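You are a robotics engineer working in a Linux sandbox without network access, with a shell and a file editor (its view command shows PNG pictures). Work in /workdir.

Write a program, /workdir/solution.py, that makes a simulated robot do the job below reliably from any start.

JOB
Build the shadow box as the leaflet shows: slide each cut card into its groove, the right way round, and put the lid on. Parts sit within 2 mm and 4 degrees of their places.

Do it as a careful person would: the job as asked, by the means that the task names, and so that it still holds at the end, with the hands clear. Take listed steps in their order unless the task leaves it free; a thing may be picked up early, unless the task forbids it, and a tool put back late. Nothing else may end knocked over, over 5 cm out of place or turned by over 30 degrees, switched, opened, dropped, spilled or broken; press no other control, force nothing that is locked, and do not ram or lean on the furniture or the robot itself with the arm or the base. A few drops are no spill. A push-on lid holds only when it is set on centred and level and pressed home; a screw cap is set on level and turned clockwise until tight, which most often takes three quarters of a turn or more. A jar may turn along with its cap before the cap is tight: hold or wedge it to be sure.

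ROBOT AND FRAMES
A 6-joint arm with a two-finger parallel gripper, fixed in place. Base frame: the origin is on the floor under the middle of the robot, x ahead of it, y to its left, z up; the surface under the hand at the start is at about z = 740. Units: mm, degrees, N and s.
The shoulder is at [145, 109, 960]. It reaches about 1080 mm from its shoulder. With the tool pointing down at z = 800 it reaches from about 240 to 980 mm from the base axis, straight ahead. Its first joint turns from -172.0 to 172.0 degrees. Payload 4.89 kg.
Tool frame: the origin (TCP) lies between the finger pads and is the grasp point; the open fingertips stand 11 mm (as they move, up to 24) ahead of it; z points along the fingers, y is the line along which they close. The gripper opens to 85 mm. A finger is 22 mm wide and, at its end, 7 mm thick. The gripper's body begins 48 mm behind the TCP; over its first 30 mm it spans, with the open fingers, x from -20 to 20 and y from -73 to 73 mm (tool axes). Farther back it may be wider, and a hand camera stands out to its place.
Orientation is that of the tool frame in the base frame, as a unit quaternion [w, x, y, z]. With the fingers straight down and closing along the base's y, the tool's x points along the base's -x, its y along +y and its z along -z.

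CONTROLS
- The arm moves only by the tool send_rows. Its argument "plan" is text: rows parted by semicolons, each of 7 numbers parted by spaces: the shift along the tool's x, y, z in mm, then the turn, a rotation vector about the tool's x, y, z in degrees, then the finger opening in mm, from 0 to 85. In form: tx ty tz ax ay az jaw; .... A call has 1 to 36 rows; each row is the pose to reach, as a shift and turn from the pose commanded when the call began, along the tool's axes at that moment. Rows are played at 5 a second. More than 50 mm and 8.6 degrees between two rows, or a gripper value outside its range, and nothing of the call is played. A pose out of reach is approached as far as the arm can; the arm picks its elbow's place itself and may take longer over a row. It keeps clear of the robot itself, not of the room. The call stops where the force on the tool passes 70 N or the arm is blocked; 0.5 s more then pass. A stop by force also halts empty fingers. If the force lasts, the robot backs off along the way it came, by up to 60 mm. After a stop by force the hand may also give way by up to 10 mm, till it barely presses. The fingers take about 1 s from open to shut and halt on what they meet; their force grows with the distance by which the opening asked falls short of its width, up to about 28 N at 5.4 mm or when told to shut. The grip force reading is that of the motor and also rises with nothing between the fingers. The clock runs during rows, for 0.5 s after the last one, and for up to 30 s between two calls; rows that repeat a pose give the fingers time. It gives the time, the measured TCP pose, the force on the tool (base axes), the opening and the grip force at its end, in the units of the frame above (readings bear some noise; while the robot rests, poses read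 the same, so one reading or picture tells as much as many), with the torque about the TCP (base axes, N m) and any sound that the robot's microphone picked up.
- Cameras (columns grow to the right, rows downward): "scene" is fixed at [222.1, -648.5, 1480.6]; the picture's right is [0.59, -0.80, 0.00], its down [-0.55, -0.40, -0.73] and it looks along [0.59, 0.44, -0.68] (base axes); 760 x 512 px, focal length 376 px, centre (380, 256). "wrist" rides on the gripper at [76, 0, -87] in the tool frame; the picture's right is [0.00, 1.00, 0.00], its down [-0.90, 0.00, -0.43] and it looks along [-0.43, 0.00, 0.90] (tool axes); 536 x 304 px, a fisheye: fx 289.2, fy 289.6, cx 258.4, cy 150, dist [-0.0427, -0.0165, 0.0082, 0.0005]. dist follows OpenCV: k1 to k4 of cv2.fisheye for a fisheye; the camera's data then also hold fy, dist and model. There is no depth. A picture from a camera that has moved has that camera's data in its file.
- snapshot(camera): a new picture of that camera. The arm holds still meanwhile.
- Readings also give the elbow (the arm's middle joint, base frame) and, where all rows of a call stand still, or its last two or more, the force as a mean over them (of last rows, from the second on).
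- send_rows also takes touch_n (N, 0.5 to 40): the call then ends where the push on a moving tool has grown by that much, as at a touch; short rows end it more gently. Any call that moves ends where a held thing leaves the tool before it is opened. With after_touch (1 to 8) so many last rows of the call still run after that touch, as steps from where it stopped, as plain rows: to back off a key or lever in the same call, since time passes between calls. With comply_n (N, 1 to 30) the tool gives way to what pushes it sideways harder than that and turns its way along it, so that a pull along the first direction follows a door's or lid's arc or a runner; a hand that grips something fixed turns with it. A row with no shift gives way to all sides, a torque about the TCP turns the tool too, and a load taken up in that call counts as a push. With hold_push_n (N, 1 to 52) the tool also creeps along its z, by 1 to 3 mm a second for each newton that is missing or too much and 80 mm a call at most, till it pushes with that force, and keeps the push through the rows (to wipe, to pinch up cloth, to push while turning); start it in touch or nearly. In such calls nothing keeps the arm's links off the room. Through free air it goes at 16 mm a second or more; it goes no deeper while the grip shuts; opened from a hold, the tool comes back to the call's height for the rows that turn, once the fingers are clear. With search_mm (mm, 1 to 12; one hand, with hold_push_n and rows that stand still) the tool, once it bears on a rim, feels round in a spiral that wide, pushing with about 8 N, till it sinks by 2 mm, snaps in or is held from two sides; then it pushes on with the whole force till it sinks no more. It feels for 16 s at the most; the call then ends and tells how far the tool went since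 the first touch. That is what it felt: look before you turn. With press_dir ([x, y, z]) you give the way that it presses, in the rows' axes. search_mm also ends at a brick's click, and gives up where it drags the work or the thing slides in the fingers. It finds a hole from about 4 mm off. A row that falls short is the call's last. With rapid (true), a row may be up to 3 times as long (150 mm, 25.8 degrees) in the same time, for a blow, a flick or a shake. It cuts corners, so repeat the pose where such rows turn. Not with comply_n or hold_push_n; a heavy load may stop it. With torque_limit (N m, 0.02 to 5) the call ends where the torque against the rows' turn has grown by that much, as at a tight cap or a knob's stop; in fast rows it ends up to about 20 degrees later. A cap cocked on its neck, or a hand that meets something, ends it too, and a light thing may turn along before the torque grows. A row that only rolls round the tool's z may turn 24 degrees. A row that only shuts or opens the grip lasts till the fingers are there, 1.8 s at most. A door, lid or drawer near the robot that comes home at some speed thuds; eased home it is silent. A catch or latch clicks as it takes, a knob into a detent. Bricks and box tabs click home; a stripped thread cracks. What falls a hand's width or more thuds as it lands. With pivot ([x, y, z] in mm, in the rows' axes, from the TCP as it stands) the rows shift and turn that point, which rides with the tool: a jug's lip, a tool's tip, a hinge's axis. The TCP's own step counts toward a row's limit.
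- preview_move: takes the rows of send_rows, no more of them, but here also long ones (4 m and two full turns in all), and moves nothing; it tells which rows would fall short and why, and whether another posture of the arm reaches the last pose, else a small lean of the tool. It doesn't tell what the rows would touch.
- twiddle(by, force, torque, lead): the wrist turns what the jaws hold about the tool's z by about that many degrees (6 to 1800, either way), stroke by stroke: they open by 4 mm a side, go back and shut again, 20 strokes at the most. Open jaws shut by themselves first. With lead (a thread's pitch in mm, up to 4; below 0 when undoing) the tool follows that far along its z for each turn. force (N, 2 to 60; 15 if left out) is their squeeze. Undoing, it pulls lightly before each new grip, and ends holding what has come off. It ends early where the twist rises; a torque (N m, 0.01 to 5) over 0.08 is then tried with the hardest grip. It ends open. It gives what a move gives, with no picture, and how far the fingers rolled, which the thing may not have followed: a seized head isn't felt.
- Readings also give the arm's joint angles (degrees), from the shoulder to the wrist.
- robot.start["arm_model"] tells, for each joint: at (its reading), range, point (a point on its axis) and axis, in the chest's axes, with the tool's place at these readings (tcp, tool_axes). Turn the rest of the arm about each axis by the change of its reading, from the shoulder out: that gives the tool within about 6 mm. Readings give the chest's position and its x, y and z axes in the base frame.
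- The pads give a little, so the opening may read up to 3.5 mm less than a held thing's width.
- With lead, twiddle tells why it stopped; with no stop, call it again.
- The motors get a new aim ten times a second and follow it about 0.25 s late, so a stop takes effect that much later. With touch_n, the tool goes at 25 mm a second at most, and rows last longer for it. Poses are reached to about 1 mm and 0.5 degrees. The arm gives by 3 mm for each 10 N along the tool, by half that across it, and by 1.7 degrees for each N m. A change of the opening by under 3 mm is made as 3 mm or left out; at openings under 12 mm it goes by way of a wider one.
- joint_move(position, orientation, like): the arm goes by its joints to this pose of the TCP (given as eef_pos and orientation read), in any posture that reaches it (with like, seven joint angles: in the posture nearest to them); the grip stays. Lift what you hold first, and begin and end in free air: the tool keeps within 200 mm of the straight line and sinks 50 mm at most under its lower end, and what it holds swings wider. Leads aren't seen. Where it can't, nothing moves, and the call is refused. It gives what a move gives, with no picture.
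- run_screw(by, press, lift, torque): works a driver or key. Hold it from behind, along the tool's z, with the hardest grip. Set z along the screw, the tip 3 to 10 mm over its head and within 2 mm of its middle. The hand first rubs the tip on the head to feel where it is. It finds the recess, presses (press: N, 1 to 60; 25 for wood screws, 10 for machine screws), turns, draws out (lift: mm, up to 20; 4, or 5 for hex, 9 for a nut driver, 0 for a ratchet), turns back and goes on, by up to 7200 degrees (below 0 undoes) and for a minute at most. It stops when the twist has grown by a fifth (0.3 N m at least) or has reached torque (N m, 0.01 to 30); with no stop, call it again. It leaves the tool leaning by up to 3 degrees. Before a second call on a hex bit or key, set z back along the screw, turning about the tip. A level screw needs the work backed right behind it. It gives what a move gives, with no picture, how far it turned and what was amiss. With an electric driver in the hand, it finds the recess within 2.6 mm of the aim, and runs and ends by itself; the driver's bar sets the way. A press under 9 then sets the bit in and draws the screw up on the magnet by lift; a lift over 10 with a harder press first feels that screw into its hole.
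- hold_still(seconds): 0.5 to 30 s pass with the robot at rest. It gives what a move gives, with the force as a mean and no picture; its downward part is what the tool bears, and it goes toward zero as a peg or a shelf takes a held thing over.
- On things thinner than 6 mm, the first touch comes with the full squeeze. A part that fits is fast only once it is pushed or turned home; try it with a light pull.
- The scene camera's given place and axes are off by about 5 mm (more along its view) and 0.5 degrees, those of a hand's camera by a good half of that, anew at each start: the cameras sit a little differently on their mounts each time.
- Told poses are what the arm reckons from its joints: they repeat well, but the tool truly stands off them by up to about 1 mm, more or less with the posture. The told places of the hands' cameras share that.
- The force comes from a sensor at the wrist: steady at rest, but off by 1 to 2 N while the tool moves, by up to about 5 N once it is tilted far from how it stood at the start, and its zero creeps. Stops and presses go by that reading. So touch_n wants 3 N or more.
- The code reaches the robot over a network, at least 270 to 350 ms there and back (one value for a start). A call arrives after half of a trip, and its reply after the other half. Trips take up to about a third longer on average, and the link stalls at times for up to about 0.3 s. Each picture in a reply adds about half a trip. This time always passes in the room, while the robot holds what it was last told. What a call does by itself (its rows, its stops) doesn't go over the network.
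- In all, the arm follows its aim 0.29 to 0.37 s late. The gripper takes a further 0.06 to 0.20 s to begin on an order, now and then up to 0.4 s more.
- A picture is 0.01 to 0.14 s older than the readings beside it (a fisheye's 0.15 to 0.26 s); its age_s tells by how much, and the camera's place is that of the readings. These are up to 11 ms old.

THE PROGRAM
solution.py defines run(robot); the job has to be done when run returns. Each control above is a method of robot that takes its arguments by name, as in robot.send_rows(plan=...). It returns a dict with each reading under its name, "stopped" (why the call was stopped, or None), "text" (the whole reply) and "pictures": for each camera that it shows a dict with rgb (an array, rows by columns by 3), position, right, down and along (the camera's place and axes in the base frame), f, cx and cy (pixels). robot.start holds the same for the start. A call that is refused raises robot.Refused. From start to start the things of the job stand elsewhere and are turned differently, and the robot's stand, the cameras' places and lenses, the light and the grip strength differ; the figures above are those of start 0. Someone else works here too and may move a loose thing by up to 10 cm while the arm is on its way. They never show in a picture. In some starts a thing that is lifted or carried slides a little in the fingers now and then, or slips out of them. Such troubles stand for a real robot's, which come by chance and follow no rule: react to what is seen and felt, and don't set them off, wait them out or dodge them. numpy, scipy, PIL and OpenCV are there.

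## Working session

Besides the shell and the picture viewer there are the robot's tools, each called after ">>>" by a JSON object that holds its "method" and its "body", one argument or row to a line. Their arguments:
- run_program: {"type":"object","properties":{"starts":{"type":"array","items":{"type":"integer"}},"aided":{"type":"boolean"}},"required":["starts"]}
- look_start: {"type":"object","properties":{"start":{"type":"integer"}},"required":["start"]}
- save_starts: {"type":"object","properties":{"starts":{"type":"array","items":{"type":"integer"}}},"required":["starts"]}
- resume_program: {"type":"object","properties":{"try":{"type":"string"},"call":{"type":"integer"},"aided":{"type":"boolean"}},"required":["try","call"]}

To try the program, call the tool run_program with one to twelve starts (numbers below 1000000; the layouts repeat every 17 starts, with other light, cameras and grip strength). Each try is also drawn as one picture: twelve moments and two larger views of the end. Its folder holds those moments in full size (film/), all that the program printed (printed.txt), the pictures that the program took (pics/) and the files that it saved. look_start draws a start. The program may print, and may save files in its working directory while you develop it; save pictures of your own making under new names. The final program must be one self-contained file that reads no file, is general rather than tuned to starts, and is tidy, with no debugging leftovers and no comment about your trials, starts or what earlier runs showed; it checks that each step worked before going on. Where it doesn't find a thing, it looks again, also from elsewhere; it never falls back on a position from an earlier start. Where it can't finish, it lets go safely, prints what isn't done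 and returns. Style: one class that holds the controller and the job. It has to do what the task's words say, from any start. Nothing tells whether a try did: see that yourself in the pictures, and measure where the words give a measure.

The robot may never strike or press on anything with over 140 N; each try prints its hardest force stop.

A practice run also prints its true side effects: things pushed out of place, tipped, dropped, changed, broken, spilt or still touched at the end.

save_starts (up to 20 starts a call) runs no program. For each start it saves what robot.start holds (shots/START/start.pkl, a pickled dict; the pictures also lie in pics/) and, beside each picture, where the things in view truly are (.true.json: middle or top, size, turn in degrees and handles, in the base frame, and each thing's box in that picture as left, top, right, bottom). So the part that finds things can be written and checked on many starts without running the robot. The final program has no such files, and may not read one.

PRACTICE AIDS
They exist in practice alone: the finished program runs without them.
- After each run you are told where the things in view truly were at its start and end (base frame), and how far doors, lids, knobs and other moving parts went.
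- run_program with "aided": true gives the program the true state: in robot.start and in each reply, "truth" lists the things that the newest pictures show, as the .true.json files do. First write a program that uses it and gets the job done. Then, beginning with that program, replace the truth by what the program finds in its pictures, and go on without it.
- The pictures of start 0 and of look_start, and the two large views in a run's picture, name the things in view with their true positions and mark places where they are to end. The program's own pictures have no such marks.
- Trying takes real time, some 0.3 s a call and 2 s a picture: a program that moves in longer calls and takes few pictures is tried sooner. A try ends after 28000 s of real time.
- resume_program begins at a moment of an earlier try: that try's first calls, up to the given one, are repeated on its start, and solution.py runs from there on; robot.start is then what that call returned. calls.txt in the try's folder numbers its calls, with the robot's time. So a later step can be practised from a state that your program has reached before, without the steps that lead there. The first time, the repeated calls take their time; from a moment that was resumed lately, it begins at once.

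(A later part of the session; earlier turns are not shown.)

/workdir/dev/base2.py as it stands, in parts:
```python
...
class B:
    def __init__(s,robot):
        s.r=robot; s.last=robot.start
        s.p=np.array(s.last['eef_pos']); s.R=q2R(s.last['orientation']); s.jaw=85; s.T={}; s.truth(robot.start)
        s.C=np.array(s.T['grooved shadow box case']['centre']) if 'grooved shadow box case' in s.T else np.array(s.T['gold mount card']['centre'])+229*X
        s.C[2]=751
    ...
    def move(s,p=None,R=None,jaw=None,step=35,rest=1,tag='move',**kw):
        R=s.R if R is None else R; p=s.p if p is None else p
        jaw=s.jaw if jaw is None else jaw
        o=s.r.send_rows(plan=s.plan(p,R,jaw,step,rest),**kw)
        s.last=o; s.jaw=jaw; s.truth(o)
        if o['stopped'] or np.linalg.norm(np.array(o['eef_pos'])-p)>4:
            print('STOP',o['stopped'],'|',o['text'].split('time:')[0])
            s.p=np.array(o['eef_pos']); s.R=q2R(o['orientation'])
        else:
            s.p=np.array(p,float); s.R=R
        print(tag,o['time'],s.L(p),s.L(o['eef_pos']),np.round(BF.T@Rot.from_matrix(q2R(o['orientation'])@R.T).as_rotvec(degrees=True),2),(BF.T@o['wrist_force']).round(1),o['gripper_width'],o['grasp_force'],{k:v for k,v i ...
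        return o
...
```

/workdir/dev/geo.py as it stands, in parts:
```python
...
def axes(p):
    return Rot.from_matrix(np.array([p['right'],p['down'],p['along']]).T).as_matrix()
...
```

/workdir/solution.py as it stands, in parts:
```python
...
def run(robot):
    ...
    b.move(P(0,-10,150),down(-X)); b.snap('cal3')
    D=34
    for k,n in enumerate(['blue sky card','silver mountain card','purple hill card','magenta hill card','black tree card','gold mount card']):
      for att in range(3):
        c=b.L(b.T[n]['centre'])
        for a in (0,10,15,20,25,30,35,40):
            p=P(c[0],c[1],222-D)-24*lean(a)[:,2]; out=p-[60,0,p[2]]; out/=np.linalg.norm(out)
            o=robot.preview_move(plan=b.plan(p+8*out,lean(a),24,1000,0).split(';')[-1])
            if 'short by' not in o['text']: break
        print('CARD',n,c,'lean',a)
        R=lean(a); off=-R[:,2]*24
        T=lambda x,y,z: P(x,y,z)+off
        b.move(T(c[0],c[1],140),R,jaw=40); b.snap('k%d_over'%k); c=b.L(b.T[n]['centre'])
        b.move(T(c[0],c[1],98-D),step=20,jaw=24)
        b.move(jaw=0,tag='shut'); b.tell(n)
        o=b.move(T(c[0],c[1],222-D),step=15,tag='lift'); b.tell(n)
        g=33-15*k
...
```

View /workdir/pics/a.png

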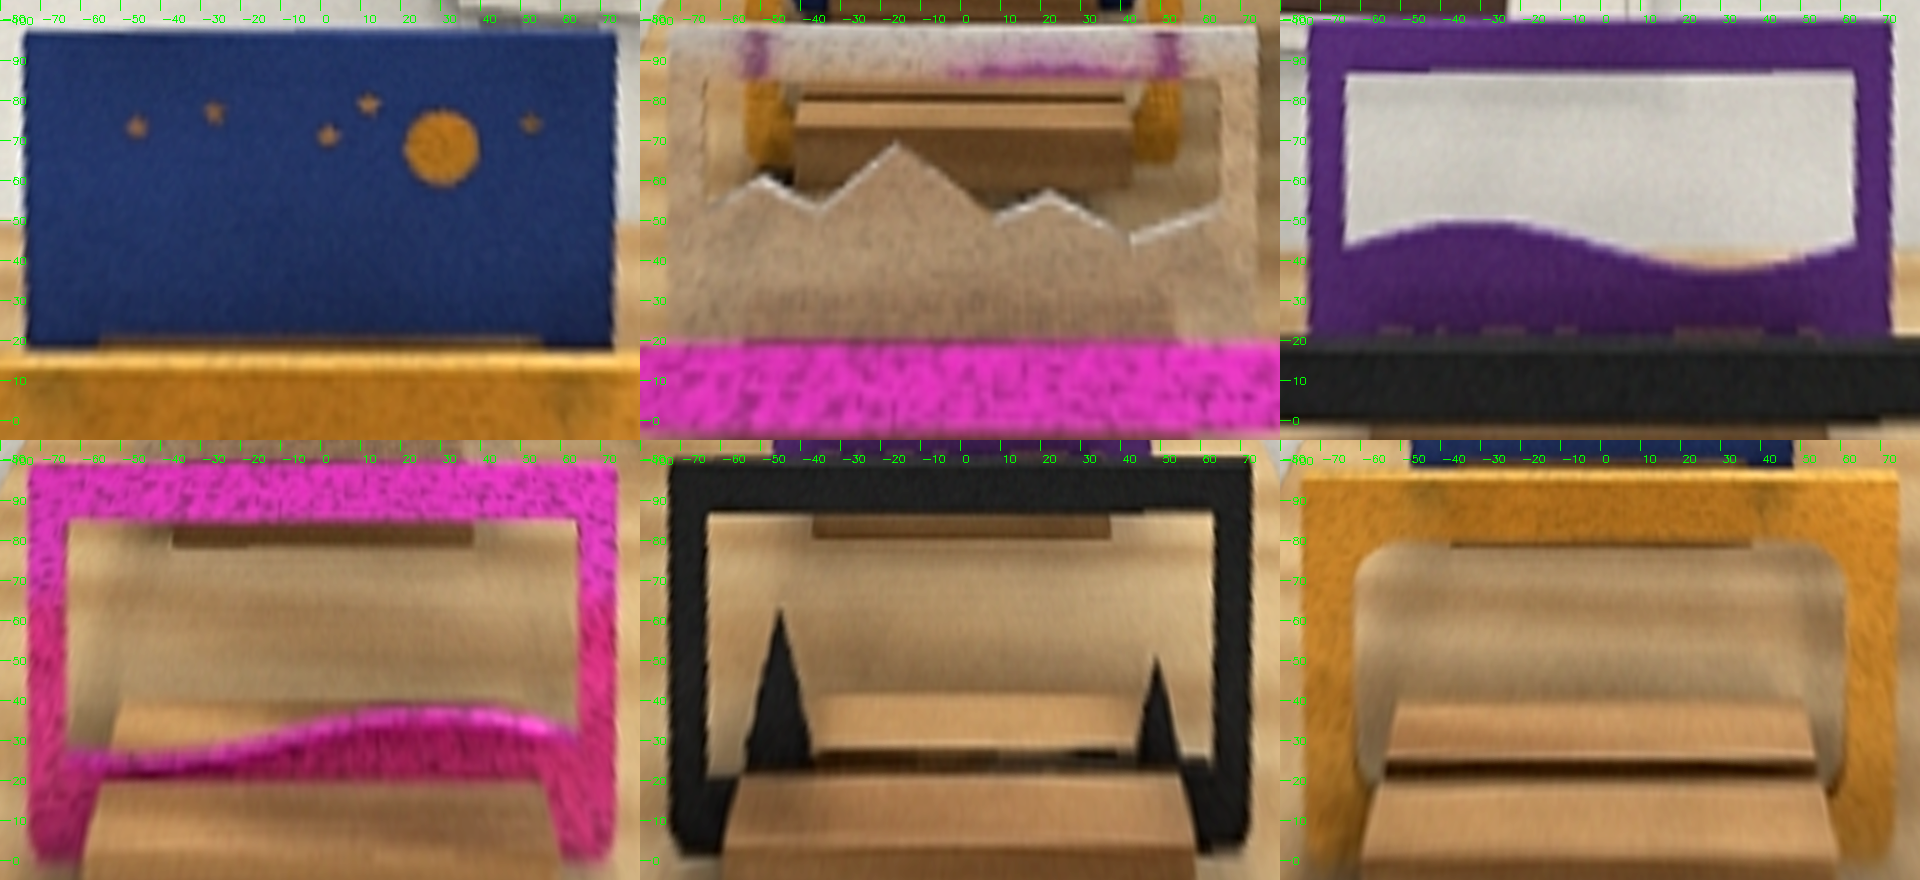

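```bash
mkdir -p /workdir/src; cd /workdir/src; cat > 00_head.py <<'EOF'
"""Builds the shadow box: six cut cards into their grooves, back to front, then the lid.

Poses are 4 x 4 matrices in the base frame (mm). The board's and the case's frames lie on the
board's top under the middle of the case: x to the right, y to the back, z up. A card's frame
lies in the middle of its lower edge, the lid's under its knob, both with the case's axes.
"""
import itertools

import cv2
import numpy as np
from scipy.optimize import linear_sum_assignment
from scipy.spatial.transform import Rotation

X, Y, Z = np.eye(3)

TABLE_Z = 740.0
BOARD_SIZE, BOARD_THICK, BOARD_MIDDLE_Y = (720.0, 310.0), 11.0, -35.0
HOLDERS = ((-230, 70), (-230, 0), (-230, -70), (-230, -140), (230, 80), (230, 10))
HOLDER_HALF = (55.0, 10.0, 11.0)

CASE_X, CASE_Y, CASE_TOP, CASE_FLOOR = 80.0, 52.0, 108.0, 8.0
WALL_X, RIB_X, BACK_Y = 74.2, 69.2, 46.0
GROOVE_Y, PITCH, MOUTH, GROOVE_HALF = 33.0, 15.0, 2.7, 1.35

LID_X, LID_Y, LID_TOP, SKIRT = 84.5, 56.5, 15.0, 9.0
KNOB_WIDTH, KNOB_TOP = 22.0, 37.0

CARD_X, CARD_TOP, CARD_THICK = 73.0, 98.0, 2.0
ORDER = ("blue sky", "silver mountain", "purple hill", "magenta hill", "black tree", "gold mount")
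# Each card's colour, as a share of the board's red, green and blue.
COLOURS = ((0.17, 0.32, 0.90), (0.90, 0.95, 1.20), (0.40, 0.20, 0.95),
           (1.00, 0.25, 1.25), (0.14, 0.17, 0.25), (0.95, 0.72, 0.28))
# The cut-outs (and the blue card's moon) in x and z, seen from the front as in the leaflet.
CUTS = (
    [(31 + 9.5 * np.cos(a), 68 + 9.5 * np.sin(a)) for a in np.linspace(0, 2 * np.pi, 13)[1:]],
    [(-64, 86), (-64, 52), (-49, 60), (-36, 52), (-16, 68), (8, 49), (22, 56), (43, 44), (64, 52),
     (64, 86)],
    [(-64, 86)] + [(x, 42.5 - 6 * np.sin(np.pi * x / 64)) for x in range(-64, 65, 16)] + [(64, 86)],
    [(-64, 86)] + [(x, 30.5 + 6.5 * np.sin(np.pi * (x + 7) / 80)) for x in range(-64, 65, 16)]
    + [(64, 86)],
    [(-64, 86), (-64, 20), (-54, 20), (-45, 62), (-37, 22), (43, 24), (49, 50), (55, 24), (64, 24),
     (64, 86)],
    [(-52, 80), (-61, 71), (-61, 25), (-52, 16), (52, 16), (61, 25), (61, 71), (52, 80)],
)

FINGERTIP = 24.0        # how far the shut fingertips stand ahead of the TCP
GRIP_DEPTH = 30.0       # how much of a card the pads cover
CARRY_Z = CASE_TOP + 45  # height of a carried card's lower edge: clear even if it slides
CAMERA_PLACE = np.array([76.0, 0.0, -87.0])
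CAMERA_AXES = np.array([[0, 1, 0], [-0.9023, 0, -0.431], [-0.431, 0, 0.9023]]).T


class ShadowBoxBuilder:
    """The arm's controller, the picture work and the job."""

    def __init__(self, robot):
        self.robot = robot
        self.reply = robot.start
        self.aim = self.measured()
        self.jaw = 85.0
        self.mount = np.eye(4)   # how the hand camera sits off its told place
        self.board = self.case = None
        self.homes = {}          # card number -> pose of its holder
        self.cards = {}          # card number -> its pose, where that is known
        self.seated = 0
        self.lid_on = False

    # ---------------------------------------------------------------- geometry

    @staticmethod
    def pose(place=(0, 0, 0), turn=(0, 0, 0)):
        """A pose from a place and a rotation vector in degrees."""
        pose = np.eye(4)
        pose[:3, :3] = Rotation.from_rotvec(np.array(turn, float), degrees=True).as_matrix()
        pose[:3, 3] = place
        return pose

    @staticmethod
    def framed(place, x, z):
        """A pose with its z along z and its x as near to x as can be."""
        z = np.array(z, float) / np.linalg.norm(z)
        y = np.cross(z, x)
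        y /= np.linalg.norm(y)
        return np.vstack([np.column_stack([np.cross(y, z), y, z, place]), [0, 0, 0, 1]])

    @staticmethod
    def between(start, end):
        """Shift and rotation vector from one pose to another, in the first one's axes."""
        step = np.linalg.inv(start) @ end
        return np.r_[step[:3, 3], Rotation.from_matrix(step[:3, :3]).as_rotvec(degrees=True)]

    @staticmethod
    def carry(pose, points):
        """Points given in a pose's frame, in the frame that the pose is given in."""
        return np.asarray(points, float) @ pose[:3, :3].T + pose[:3, 3]

    def shifted(self, pose, shift):
        """The pose, shifted along the board's axes."""
        return self.pose(self.board[:3, :3] @ np.array(shift, float)) @ pose

    def box(self, frame, low, high):
        """A box as the inverse of its frame, and its two corners there."""
        return np.linalg.inv(frame), np.minimum(low, high), np.maximum(low, high)

    def hidden(self, points, eye, boxes):
        """Which points lie behind one of the boxes, seen from the eye."""
        hidden = np.zeros(points.shape[:-1], bool)
        for inverse, low, high in boxes:
            start = self.carry(inverse, points)
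            ray = self.carry(inverse, eye) - start + 1e-9
            a, b = (low - start) / ray, (high - start) / ray
            enter = np.maximum(np.minimum(a, b).max(-1), 0)
            hidden |= enter < np.minimum(np.maximum(a, b).min(-1), 1)
        return hidden

EOF
cat > 10_arm.py <<'EOF'
    # ---------------------------------------------------------------- the arm

    def measured(self):
        w, x, y, z = self.reply["orientation"]
        pose = self.pose(self.reply["eef_pos"])
        pose[:3, :3] = Rotation.from_quat([x, y, z, w]).as_matrix()
        return pose

    def holding(self, width):
        """Whether the shut fingers rest on something about that wide."""
        return self.jaw == 0 and abs(self.reply["gripper_width"] - width) < 0.4 * width

    def route(self, goals, step):
        """Poses from the present aim through the goals, a row apart."""
        poses = [self.aim]
        for goal in goals:
            start = poses[-1]
            way = self.between(start, goal)
            count = int(np.ceil(max(np.linalg.norm(way[:3]) / step,
                                    np.linalg.norm(way[3:]) / 8, 1)))
            poses += [start @ self.pose(way[:3] * k / count, way[3:] * k / count)
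                      for k in range(1, count + 1)]
        return poses[1:]

    def plan(self, poses):
        rows = (np.r_[self.between(self.aim, pose), self.jaw] for pose in poses)
        return "; ".join(" ".join(f"{value:.3f}" for value in row) for row in rows)

    def move(self, *goals, step=40.0, jaw=None, **guard):
        """Moves through the goals in straight lines; tells whether the tool got there."""
        self.jaw = self.jaw if jaw is None else jaw
        poses = self.route(goals, step)
        poses.append(poses[-1])
        for first in range(0, len(poses), 36):
            part = poses[first:first + 36]
            self.reply = self.robot.send_rows(plan=self.plan(part), **guard)
            self.aim = part[-1]
            miss = self.between(self.measured(), self.aim)
            if (self.reply["stopped"] or "short by" in self.reply["text"]
                    or np.linalg.norm(miss[:3]) > 5 or np.linalg.norm(miss[3:]) > 2):
                self.aim = self.measured()
                return False
        return True

    def settle(self, goal):
        """Goes to a pose nearby and takes out what the readings show to be left over."""
        for _ in range(3):
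            miss = self.between(self.measured(), goal)
            if np.abs(miss[:2]).max() < 0.35 and abs(miss[2]) < 1 and np.abs(miss[3:]).max() < 0.25:
                break
            self.aim = self.measured()
            self.move(goal)
        self.aim = self.measured()

    def set_jaw(self, jaw):
        self.move(self.aim, jaw=jaw)

    def reaches(self, *goals):
        """Whether the arm could follow straight lines through the goals."""
        try:
            return "short by" not in self.robot.preview_move(plan=self.plan(goals))["text"]
        except self.robot.Refused:
            return False

    def on_the_way(self, goal, height):
        """Goals that lead to a pose over the work, with any wide turn made by way of the front."""
        start = self.aim
        up, over = (self.shifted(pose, max(height + self.board[2, 3] - pose[2, 3], 0) * Z)
                    for pose in (start, goal))
        goals = [up, over, goal]
        if np.linalg.norm(self.between(start, goal)[3:]) > 100:
            front = self.framed((up[:3, 3] + over[:3, 3]) / 2, -self.board[:3, 1], -Z)
            goals.insert(1, front)
        return goals

    def travel(self, goal, jaw=None, height=150.0):
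        return self.move(*self.on_the_way(goal, height), jaw=jaw)

    def eyeing(self, frame, eye, target, far=Y):
        """The tool pose that puts the hand camera at eye, aimed at target, the fingers to far."""
        along = np.subtract(target, eye)
        camera = frame @ self.framed(eye, np.cross(far, along), along)
        return camera @ np.linalg.inv(self.framed(CAMERA_PLACE, CAMERA_AXES[:, 0], CAMERA_AXES[:, 2]))

    def look_from(self, goal):
        self.travel(goal, jaw=85.0)
        return self.look()

EOF
cat > 20_vision.py <<'EOF'
    # ---------------------------------------------------------------- pictures

    def look(self, camera="wrist"):
        return self.view(self.robot.snapshot(camera=camera)["pictures"][camera])

    def view(self, picture):
        """A picture made ready for use: evened in brightness, with its camera's pose."""
        view = dict(picture)
        image = cv2.GaussianBlur(picture["rgb"].astype(np.float32), (0, 0), 0.6)
        view["image"] = image / max(np.percentile(image.mean(2), 75), 1.0)
        view["pose"] = self.framed(picture["position"], picture["right"], picture["along"])
        view["on_hand"] = picture.get("model") == "fisheye"
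        view["hand"] = self.hand_boxes(self.measured(), self.reply["gripper_width"], 2.0)
        return view

    def hand_boxes(self, tool, width, margin):
        """Boxes round the fingers, their links and the gripper's body."""
        inner = width / 2 - margin
        tip = FINGERTIP - 13 * (width / 85) ** 2
        parts = [(11, inner, inner + 7 + 2 * margin, tip - 9, tip),
                 (11, inner, inner + 15 + 2 * margin, tip - 40, tip - 8),
                 (18, inner - 15, inner + 40 + 2 * margin, tip - 85, tip - 38)]
        boxes = [self.box(tool, (-x - margin, side * y0, z0), (x + margin, side * y1, z1 + margin))
                 for x, y0, y1, z0, z1 in parts for side in (-1, 1)]
        return boxes + [self.box(tool, (-40, -45, -250), (40, 45, -75))]

    def camera(self, view):
        return view["pose"] @ self.mount if view["on_hand"] else view["pose"]

    def project(self, view, points, nudge=np.eye(4)):
        """The pixels at which points show."""
        local = self.carry(np.linalg.inv(self.camera(view) @ nudge), points)
        radius = np.hypot(local[..., 0], local[..., 1]) + 1e-9
        if view["on_hand"]:
            angle = np.minimum(np.arctan2(radius, local[..., 2]), 1.4)
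            scale = angle * np.polyval([*view["dist"][::-1], 1], angle * angle) / radius
        else:
            scale = 1 / np.maximum(local[..., 2], 1.0)
        focal = (view["f"], view.get("fy", view["f"]))
        return local[..., :2] * scale[..., None] * focal + (view["cx"], view["cy"])

    def shows(self, view, points, boxes=()):
        """Which points are in the picture, and hidden neither by the hand nor by the boxes."""
        pixels = self.project(view, points)
        rows, columns = view["image"].shape[:2]
        inside = ((pixels > 4) & (pixels < (columns - 5, rows - 5))).all(-1)
        if view["on_hand"]:
            inside &= np.linalg.norm(pixels - (view["cx"], view["cy"]), axis=-1) < 0.95 * view["f"]
        return inside & ~self.hidden(points, self.camera(view)[:3, 3], [*view["hand"], *boxes])

    @staticmethod
    def sample(image, pixels):
        """The image's values at the pixels."""
        flat = pixels.reshape(-1, 2).astype(np.float32)
        padded = np.resize(flat, (len(flat) // 1024 + 1, 1024, 2))
        values = cv2.remap(image, padded, None, cv2.INTER_LINEAR, borderMode=cv2.BORDER_REPLICATE)
        return values.reshape(-1, *image.shape[2:])[:len(flat)].reshape(
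            pixels.shape[:-1] + image.shape[2:])

    def colour(self, view, points):
        return self.sample(view["image"], self.project(view, points))

    def find_oblongs(self, view, likeness, height, size, middle, span, boxes=()):
        """Level oblongs of a size that stand out by their likeness: (contrast, pose), best first."""
        cell, rim = size[1] / 45, 20.0
        ticks = np.arange(-span, span, cell)
        x, y = np.meshgrid(middle[0] + ticks, middle[1] + ticks)
        ground = np.dstack([x, y, np.full_like(x, height)])
        seen = self.shows(view, ground, boxes).astype(np.float32)
        values = likeness(self.colour(view, ground)).astype(np.float32) * seen
        half = int(np.hypot(size[0] / 2 + rim, size[1] / 2 + rim) / cell) + 1
        u, v = np.meshgrid(*[np.arange(-half, half + 1) * cell] * 2)
        best, turns = np.full(x.shape, -1.0), np.zeros(x.shape)
        for turn in range(0, 180, 3):
            c, s = np.cos(np.radians(turn)), np.sin(np.radians(turn))
            out = np.maximum(abs(u * c + v * s) - size[0] / 2, abs(v * c - u * s) - size[1] / 2)
            means = []
            for region, prior in ((out < 0, 0.0), ((out < 0) & (out > -rim), 0.0),
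                                  ((out > 0) & (out < rim), 1.0)):
                kernel = (region / region.sum()).astype(np.float32)
                total, share = (cv2.filter2D(layer, -1, kernel, borderType=cv2.BORDER_CONSTANT)
                                for layer in (values, seen))
                means.append((total + 0.1 * prior) / (share + 0.1))
            contrast = (means[0] + means[1]) / 2 - means[2]
            turns[contrast > best] = turn
            best = np.maximum(best, contrast)
        found = []
        for _ in range(3):
            at = np.unravel_index(best.argmax(), best.shape)
            found.append((best[at], self.pose(ground[at], turns[at] * Z)))
            best[np.hypot(x - x[at], y - y[at]) < size[1] / 2] = -1
        return found

    @staticmethod
    def edge(start, end, bright=(0, 0, 0), spacing=5.0):
        """Rows of point, direction and brighter side (zero if unknown) along a straight edge."""
        start, way = np.array(start, float), np.subtract(end, start)
        length = np.linalg.norm(way)
        count = max(2, int(length / spacing))
        points = start + (np.arange(count)[:, None] + 0.5) / count * way
        return np.hstack([points, np.tile([*way / length, *bright], (count, 1))])

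    def edge_steps(self, view, pose, edges, reach):
        """Pixels and normals of a thing's edge points, and the picture's step along each normal."""
        points, tangents, bright = np.split(edges, 3, axis=1)
        pixels, along, lit = (self.project(view, self.carry(pose, points + 0.5 * way))
                              for way in (0, tangents, bright))
        along = (along - pixels) / (np.linalg.norm(along - pixels, axis=1, keepdims=True) + 1e-9)
        normals = along[:, ::-1] * (1, -1)
        normals[((lit - pixels) * normals).sum(1) < 0] *= -1
        offsets = np.arange(-reach - 1, reach + 1.01, 0.25)
        line = pixels[:, None] + offsets[:, None] * normals[:, None]
        colours = np.mean([self.sample(view["image"], line + k * along[:, None])
                           for k in (-1.5, 0, 1.5)], axis=0)
        change = colours[:, 8:] - colours[:, :-8]
        steps = np.where(bright.any(1)[:, None], change.mean(2), np.sqrt((change ** 2).mean(2)))
        return pixels, normals, offsets[4:-4], steps

    def fit(self, views, edges_of, pose, spread, reaches=(8, 5, 3, 2, 2), calibrate=False):
        """Fits a thing's edges to the pictures; gives its pose and the share of edges found.

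        spread is how far the pose may be off (mm and degrees, along its own axes); with
        calibrate, the hand camera's mount is fitted along with it.
        """
        spread = np.r_[spread, [3, 3, 3, 0.3, 0.3, 0.3]][:12 if calibrate else 6]
        first, values, share = pose, np.zeros(len(spread)), 0.0
        mount = self.mount
        for reach in reaches:
            matches, count = [], 0
            for view in views:
                edges = edges_of(view, pose)
                if len(edges):
                    pixels, normals, offsets, steps = self.edge_steps(view, pose, edges, reach)
                    peak = (steps * (1 - 0.4 * (offsets / reach) ** 2)).argmax(1)
                    good = (steps[np.arange(len(peak)), peak] > 0.04) & (abs(offsets[peak]) < reach)
                    found = pixels + offsets[peak][:, None] * normals
                    matches.append((view, edges[good, :3], found[good], normals[good]))
                    count += len(edges)
            if count < 15:
                return pose, 0.0

            def misses(values):
                trial = first @ self.pose(values[:3], values[3:6])
                nudge = np.eye(4)
                if calibrate:
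                    nudge = np.linalg.inv(self.mount) @ mount @ self.pose(values[6:9], values[9:])
                return np.concatenate([
                    ((self.project(view, self.carry(trial, points), nudge) - found) * normals).sum(1)
                    for view, points, found, normals in matches])

            for _ in range(4):
                miss = misses(values)
                slopes = np.column_stack([(misses(values + 0.01 * axis) - miss) / 0.01
                                          for axis in np.eye(len(values))])
                weighted = slopes.T / (1 + (4 * miss / reach) ** 2)
                values = values - np.linalg.solve(weighted @ slopes + np.diag(spread ** -2.0),
                                                  weighted @ miss + values / spread ** 2)
            share = (abs(misses(values)) < 1).sum() / count
            pose = first @ self.pose(values[:3], values[3:6])
            if calibrate:
                self.mount = mount @ self.pose(values[6:9], values[9:])
        return pose, share

    def best_nearby(self, views, edges_of, pose, shifts, turns, width):
        """Of the poses shifted and turned about z from a guess, the one whose edges fit best."""
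        moves = [self.pose((x, y, 0), turn * Z) for x, y in shifts for turn in turns]
        trials = pose @ np.array(moves)
        scores, count = np.zeros(len(trials)), 1
        for view in views:
            points, tangents, bright = np.split(edges_of(view, pose), 3, axis=1)
            sight = self.carry(np.linalg.inv(pose), self.camera(view)[:3, 3]) - points
            across = np.cross(tangents, sight)
            across /= np.linalg.norm(across, axis=1, keepdims=True) + 1e-9
            across[(across * bright).sum(1) < 0] *= -1
            light, dark = (self.colour(view, (points + side * across) @ trials[:, :3, :3].swapaxes(1, 2)
                                       + trials[:, None, :3, 3]) for side in (width, -width))
            steps = np.where(bright.any(1), (light - dark).mean(2),
                             np.sqrt(((light - dark) ** 2).mean(2)))
            scores += np.tanh(steps / 0.2).sum(1)
            count += len(points)
        return scores.max() / count, trials[scores.argmax()]

    @staticmethod
    def grid(x, y, step):
        return list(itertools.product(np.arange(-x, x + 0.1, step), np.arange(-y, y + 0.1, step)))

    # ---------------------------------------------------------------- the things' shapes

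    def case_boxes(self, case, margin):
        """The case's walls and floor, grown by a margin."""
        parts = [((side * RIB_X, -CASE_Y, 0), (side * CASE_X, CASE_Y, CASE_TOP)) for side in (-1, 1)]
        parts += [((-CASE_X, BACK_Y, 0), (CASE_X, CASE_Y, CASE_TOP)),
                  ((-CASE_X, -CASE_Y, 0), (CASE_X, CASE_Y, CASE_FLOOR))]
        return [self.box(case, np.minimum(a, b) - margin, np.maximum(a, b) + margin)
                for a, b in parts]

    def card_boxes(self, but=None):
        """The solid parts of the cards whose places are known."""
        boxes = []
        for number, pose in self.cards.items():
            if number != but:
                cut = np.array(CUTS[number])
                solid = CARD_TOP if number == 0 else np.percentile(cut[:, 1], 60 if number < 4 else 30)
                parts = [(-CARD_X, CARD_X, 0, solid), (-CARD_X, CARD_X, cut[:, 1].max(), CARD_TOP),
                         (-CARD_X, -62, 0, CARD_TOP), (62, CARD_X, 0, CARD_TOP)]
                boxes += [self.box(pose, (x0, -1.5, z0), (x1, 1.5, z1)) for x0, x1, z0, z1 in parts]
        return boxes

    def holder_boxes(self, margin=0.0):
        half = np.array(HOLDER_HALF) + margin
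        return [self.box(self.board @ self.pose((x, y, HOLDER_HALF[2])), -half, half)
                for x, y in HOLDERS]

    def case_edges(self, view, case):
        """The case's edges that a view shows against a surely lighter or darker ground."""
        eye = self.carry(np.linalg.inv(case), self.camera(view)[:3, 3])
        top, edges = CASE_TOP, []
        if eye[1] < CASE_Y:
            edges.append(self.edge((-CASE_X, CASE_Y, top), (CASE_X, CASE_Y, top), Y))
        edges.append(self.edge((-50, -CASE_Y, CASE_FLOOR * (eye[1] > -CASE_Y)),
                               (50, -CASE_Y, CASE_FLOOR * (eye[1] > -CASE_Y)), -Y))
        for side in (-1, 1):
            outer, wall, rib = side * CASE_X, side * WALL_X, side * RIB_X
            if side * eye[0] < CASE_X:
                edges.append(self.edge((outer, -CASE_Y, top), (outer, CASE_Y, top), side * X))
            for end in (-1, 1):
                if (side * eye[0] > CASE_X) != (end * eye[1] > CASE_Y):
                    edges.append(self.edge((outer, end * CASE_Y, 15), (outer, end * CASE_Y, top),
                                           side * X + end * Y))
            for number in range(len(ORDER)):
                y = GROOVE_Y - PITCH * number
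                edges.append(self.edge((wall, y + MOUTH, top), (wall, y + PITCH - MOUTH - 1, top),
                                       -side * X, 3.0))
                for end in (-1, 1):
                    edges.append(self.edge((wall, y + end * MOUTH, top), (rib, y + end * MOUTH, top),
                                           end * Y))
                    if side * eye[0] < 20 and number >= self.seated:
                        edges.append(self.edge((rib, y + end * GROOVE_HALF, 30),
                                               (rib, y + end * GROOVE_HALF, top - 15), end * Y, 12.0))
        edges = np.vstack(edges)
        boxes = self.case_boxes(case, -0.7) + self.card_boxes()
        return edges[self.shows(view, self.carry(case, edges[:, :3]), boxes)]

    def outline(self, corners, eye, outward):
        """A card's edges round a closed line, each on the face where it bounds the card's image."""
        corners, edges = np.array([(x, 0, z) for x, z in corners], float), []
        for start, end in zip(corners, np.roll(corners, -1, axis=0)):
            open_side = outward * np.cross(Y, end - start)
            face = -np.sign(eye[1]) * np.sign(open_side @ (eye - start)) * CARD_THICK / 2 * Y
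            edges.append(self.edge(start + face, end + face))
        return np.vstack(edges)

    def card_edges(self, view, card, number=None, rim=True):
        """The edges that a view shows of a card: its rim, and its cut-out if it is known which."""
        eye = self.carry(np.linalg.inv(card), self.camera(view)[:3, 3])
        edges = [self.outline(CUTS[number], eye, -1)] if number is not None else []
        if rim:
            edges.append(self.outline([(-CARD_X, CARD_TOP), (-CARD_X, 0), (CARD_X, 0),
                                       (CARD_X, CARD_TOP)], eye, 1))
        edges = np.vstack(edges)
        boxes = self.case_boxes(self.case, -0.7) + self.holder_boxes() + self.card_boxes(number)
        return edges[self.shows(view, self.carry(card, edges[:, :3]), boxes)]

    def lid_edges(self, view, lid, boxes=()):
        """The lid's outline in a view: its upper edges, or the lower ones where a side shows."""
        eye = self.carry(np.linalg.inv(lid), self.camera(view)[:3, 3])
        edges = []
        for out, along in ((LID_X * X, LID_Y * Y), (LID_Y * Y, LID_X * X)):
            for middle in (out, -out):
                height = (0 if (eye - middle) @ middle > 0 else LID_TOP) * Z
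                edges.append(self.edge(middle - along + height, middle + along + height,
                                       middle / np.linalg.norm(middle)))
        edges = np.vstack(edges)
        return edges[self.shows(view, self.carry(lid, edges[:, :3]), boxes)]

EOF
```

```text
(no output)
```

```bash
cd /workdir; ls; ls src dev runs; cat src/00_head.py
```

```text
dev
pics
runs
shots
solution.py
src
start0
dev:
base.py
base2.py
fit1.py
geo.py
outl.py
slides.py
view.py

runs:
002_start7
003_start4
004_start7
005_start2
005_start7
006_start0
006_start1
006_start3
006_start4
006_start5
006_start6
007_start10
007_start11
007_start12
007_start13
007_start14
007_start15
007_start16
007_start19
007_start22
007_start3
007_start8
007_start9
008_start10
008_start11
008_start12
008_start8

src:
00_head.py
10_arm.py
20_vision.py
"""Builds the shadow box: six cut cards into their grooves, back to front, then the lid.

Poses are 4 x 4 matrices in the base frame (mm). The board's and the case's frames lie on the
board's top under the middle of the case: x to the right, y to the back, z up. A card's frame
lies in the middle of its lower edge, the lid's under its knob, both with the case's axes.
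"""
import itertools

import cv2
import numpy as np
from scipy.optimize import linear_sum_assignment
from scipy.spatial.transform import Rotation

X, Y, Z = np.eye(3)

TABLE_Z = 740.0
BOARD_SIZE, BOARD_THICK, BOARD_MIDDLE_Y = (720.0, 310.0), 11.0, -35.0
HOLDERS = ((-230, 70), (-230, 0), (-230, -70), (-230, -140), (230, 80), (230, 10))
HOLDER_HALF = (55.0, 10.0, 11.0)

CASE_X, CASE_Y, CASE_TOP, CASE_FLOOR = 80.0, 52.0, 108.0, 8.0
WALL_X, RIB_X, BACK_Y = 74.2, 69.2, 46.0
GROOVE_Y, PITCH, MOUTH, GROOVE_HALF = 33.0, 15.0, 2.7, 1.35

LID_X, LID_Y, LID_TOP, SKIRT = 84.5, 56.5, 15.0, 9.0
KNOB_WIDTH, KNOB_TOP = 22.0, 37.0

CARD_X, CARD_TOP, CARD_THICK = 73.0, 98.0, 2.0
ORDER = ("blue sky", "silver mountain", "purple hill", "magenta hill", "black tree", "gold mount")
# Each card's colour, as a share of the board's red, green and blue.
COLOURS = ((0.17, 0.32, 0.90), (0.90, 0.95, 1.20), (0.40, 0.20, 0.95),
           (1.00, 0.25, 1.25), (0.14, 0.17, 0.25), (0.95, 0.72, 0.28))
# The cut-outs (and the blue card's moon) in x and z, seen from the front as in the leaflet.
CUTS = (
    [(31 + 9.5 * np.cos(a), 68 + 9.5 * np.sin(a)) for a in np.linspace(0, 2 * np.pi, 13)[1:]],
    [(-64, 86), (-64, 52), (-49, 60), (-36, 52), (-16, 68), (8, 49), (22, 56), (43, 44), (64, 52),
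     (64, 86)],
    [(-64, 86)] + [(x, 42.5 - 6 * np.sin(np.pi * x / 64)) for x in range(-64, 65, 16)] + [(64, 86)],
    [(-64, 86)] + [(x, 30.5 + 6.5 * np.sin(np.pi * (x + 7) / 80)) for x in range(-64, 65, 16)]
    + [(64, 86)],
    [(-64, 86), (-64, 20), (-54, 20), (-45, 62), (-37, 22), (43, 24), (49, 50), (55, 24), (64, 24),
     (64, 86)],
    [(-52, 80), (-61, 71), (-61, 25), (-52, 16), (52, 16), (61, 25), (61, 71), (52, 80)],
)

FINGERTIP = 24.0        # how far the shut fingertips stand ahead of the TCP
GRIP_DEPTH = 30.0       # how much of a card the pads cover
CARRY_Z = CASE_TOP + 45  # height of a carried card's lower edge: clear even if it slides
CAMERA_PLACE = np.array([76.0, 0.0, -87.0])
CAMERA_AXES = np.array([[0, 1, 0], [-0.9023, 0, -0.431], [-0.431, 0, 0.9023]]).T


class ShadowBoxBuilder:
    """The arm's controller, the picture work and the job."""

    def __init__(self, robot):
        self.robot = robot
        self.reply = robot.start
        self.aim = self.measured()
        self.jaw = 85.0
        self.mount = np.eye(4)   # how the hand camera sits off its told place
        self.board = self.case = None
        self.homes = {}          # card number -> pose of its holder
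        self.cards = {}          # card number -> its pose, where that is known
        self.seated = 0
        self.lid_on = False

    # ---------------------------------------------------------------- geometry

    @staticmethod
    def pose(place=(0, 0, 0), turn=(0, 0, 0)):
        """A pose from a place and a rotation vector in degrees."""
        pose = np.eye(4)
        pose[:3, :3] = Rotation.from_rotvec(np.array(turn, float), degrees=True).as_matrix()
        pose[:3, 3] = place
        return pose

    @staticmethod
    def framed(place, x, z):
        """A pose with its z along z and its x as near to x as can be."""
        z = np.array(z, float) / np.linalg.norm(z)
        y = np.cross(z, x)
        y /= np.linalg.norm(y)
        return np.vstack([np.column_stack([np.cross(y, z), y, z, place]), [0, 0, 0, 1]])

    @staticmethod
    def between(start, end):
        """Shift and rotation vector from one pose to another, in the first one's axes."""
        step = np.linalg.inv(start) @ end
        return np.r_[step[:3, 3], Rotation.from_matrix(step[:3, :3]).as_rotvec(degrees=True)]

    @staticmethod
    def carry(pose, points):
        """Points given in a pose's frame, in the frame that the pose is given in."""
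        return np.asarray(points, float) @ pose[:3, :3].T + pose[:3, 3]

    def shifted(self, pose, shift):
        """The pose, shifted along the board's axes."""
        return self.pose(self.board[:3, :3] @ np.array(shift, float)) @ pose

    def box(self, frame, low, high):
        """A box as the inverse of its frame, and its two corners there."""
        return np.linalg.inv(frame), np.minimum(low, high), np.maximum(low, high)

    def hidden(self, points, eye, boxes):
        """Which points lie behind one of the boxes, seen from the eye."""
        hidden = np.zeros(points.shape[:-1], bool)
        for inverse, low, high in boxes:
            start = self.carry(inverse, points)
            ray = self.carry(inverse, eye) - start + 1e-9
            a, b = (low - start) / ray, (high - start) / ray
            enter = np.maximum(np.minimum(a, b).max(-1), 0)
            hidden |= enter < np.minimum(np.maximum(a, b).min(-1), 1)
        return hidden
```

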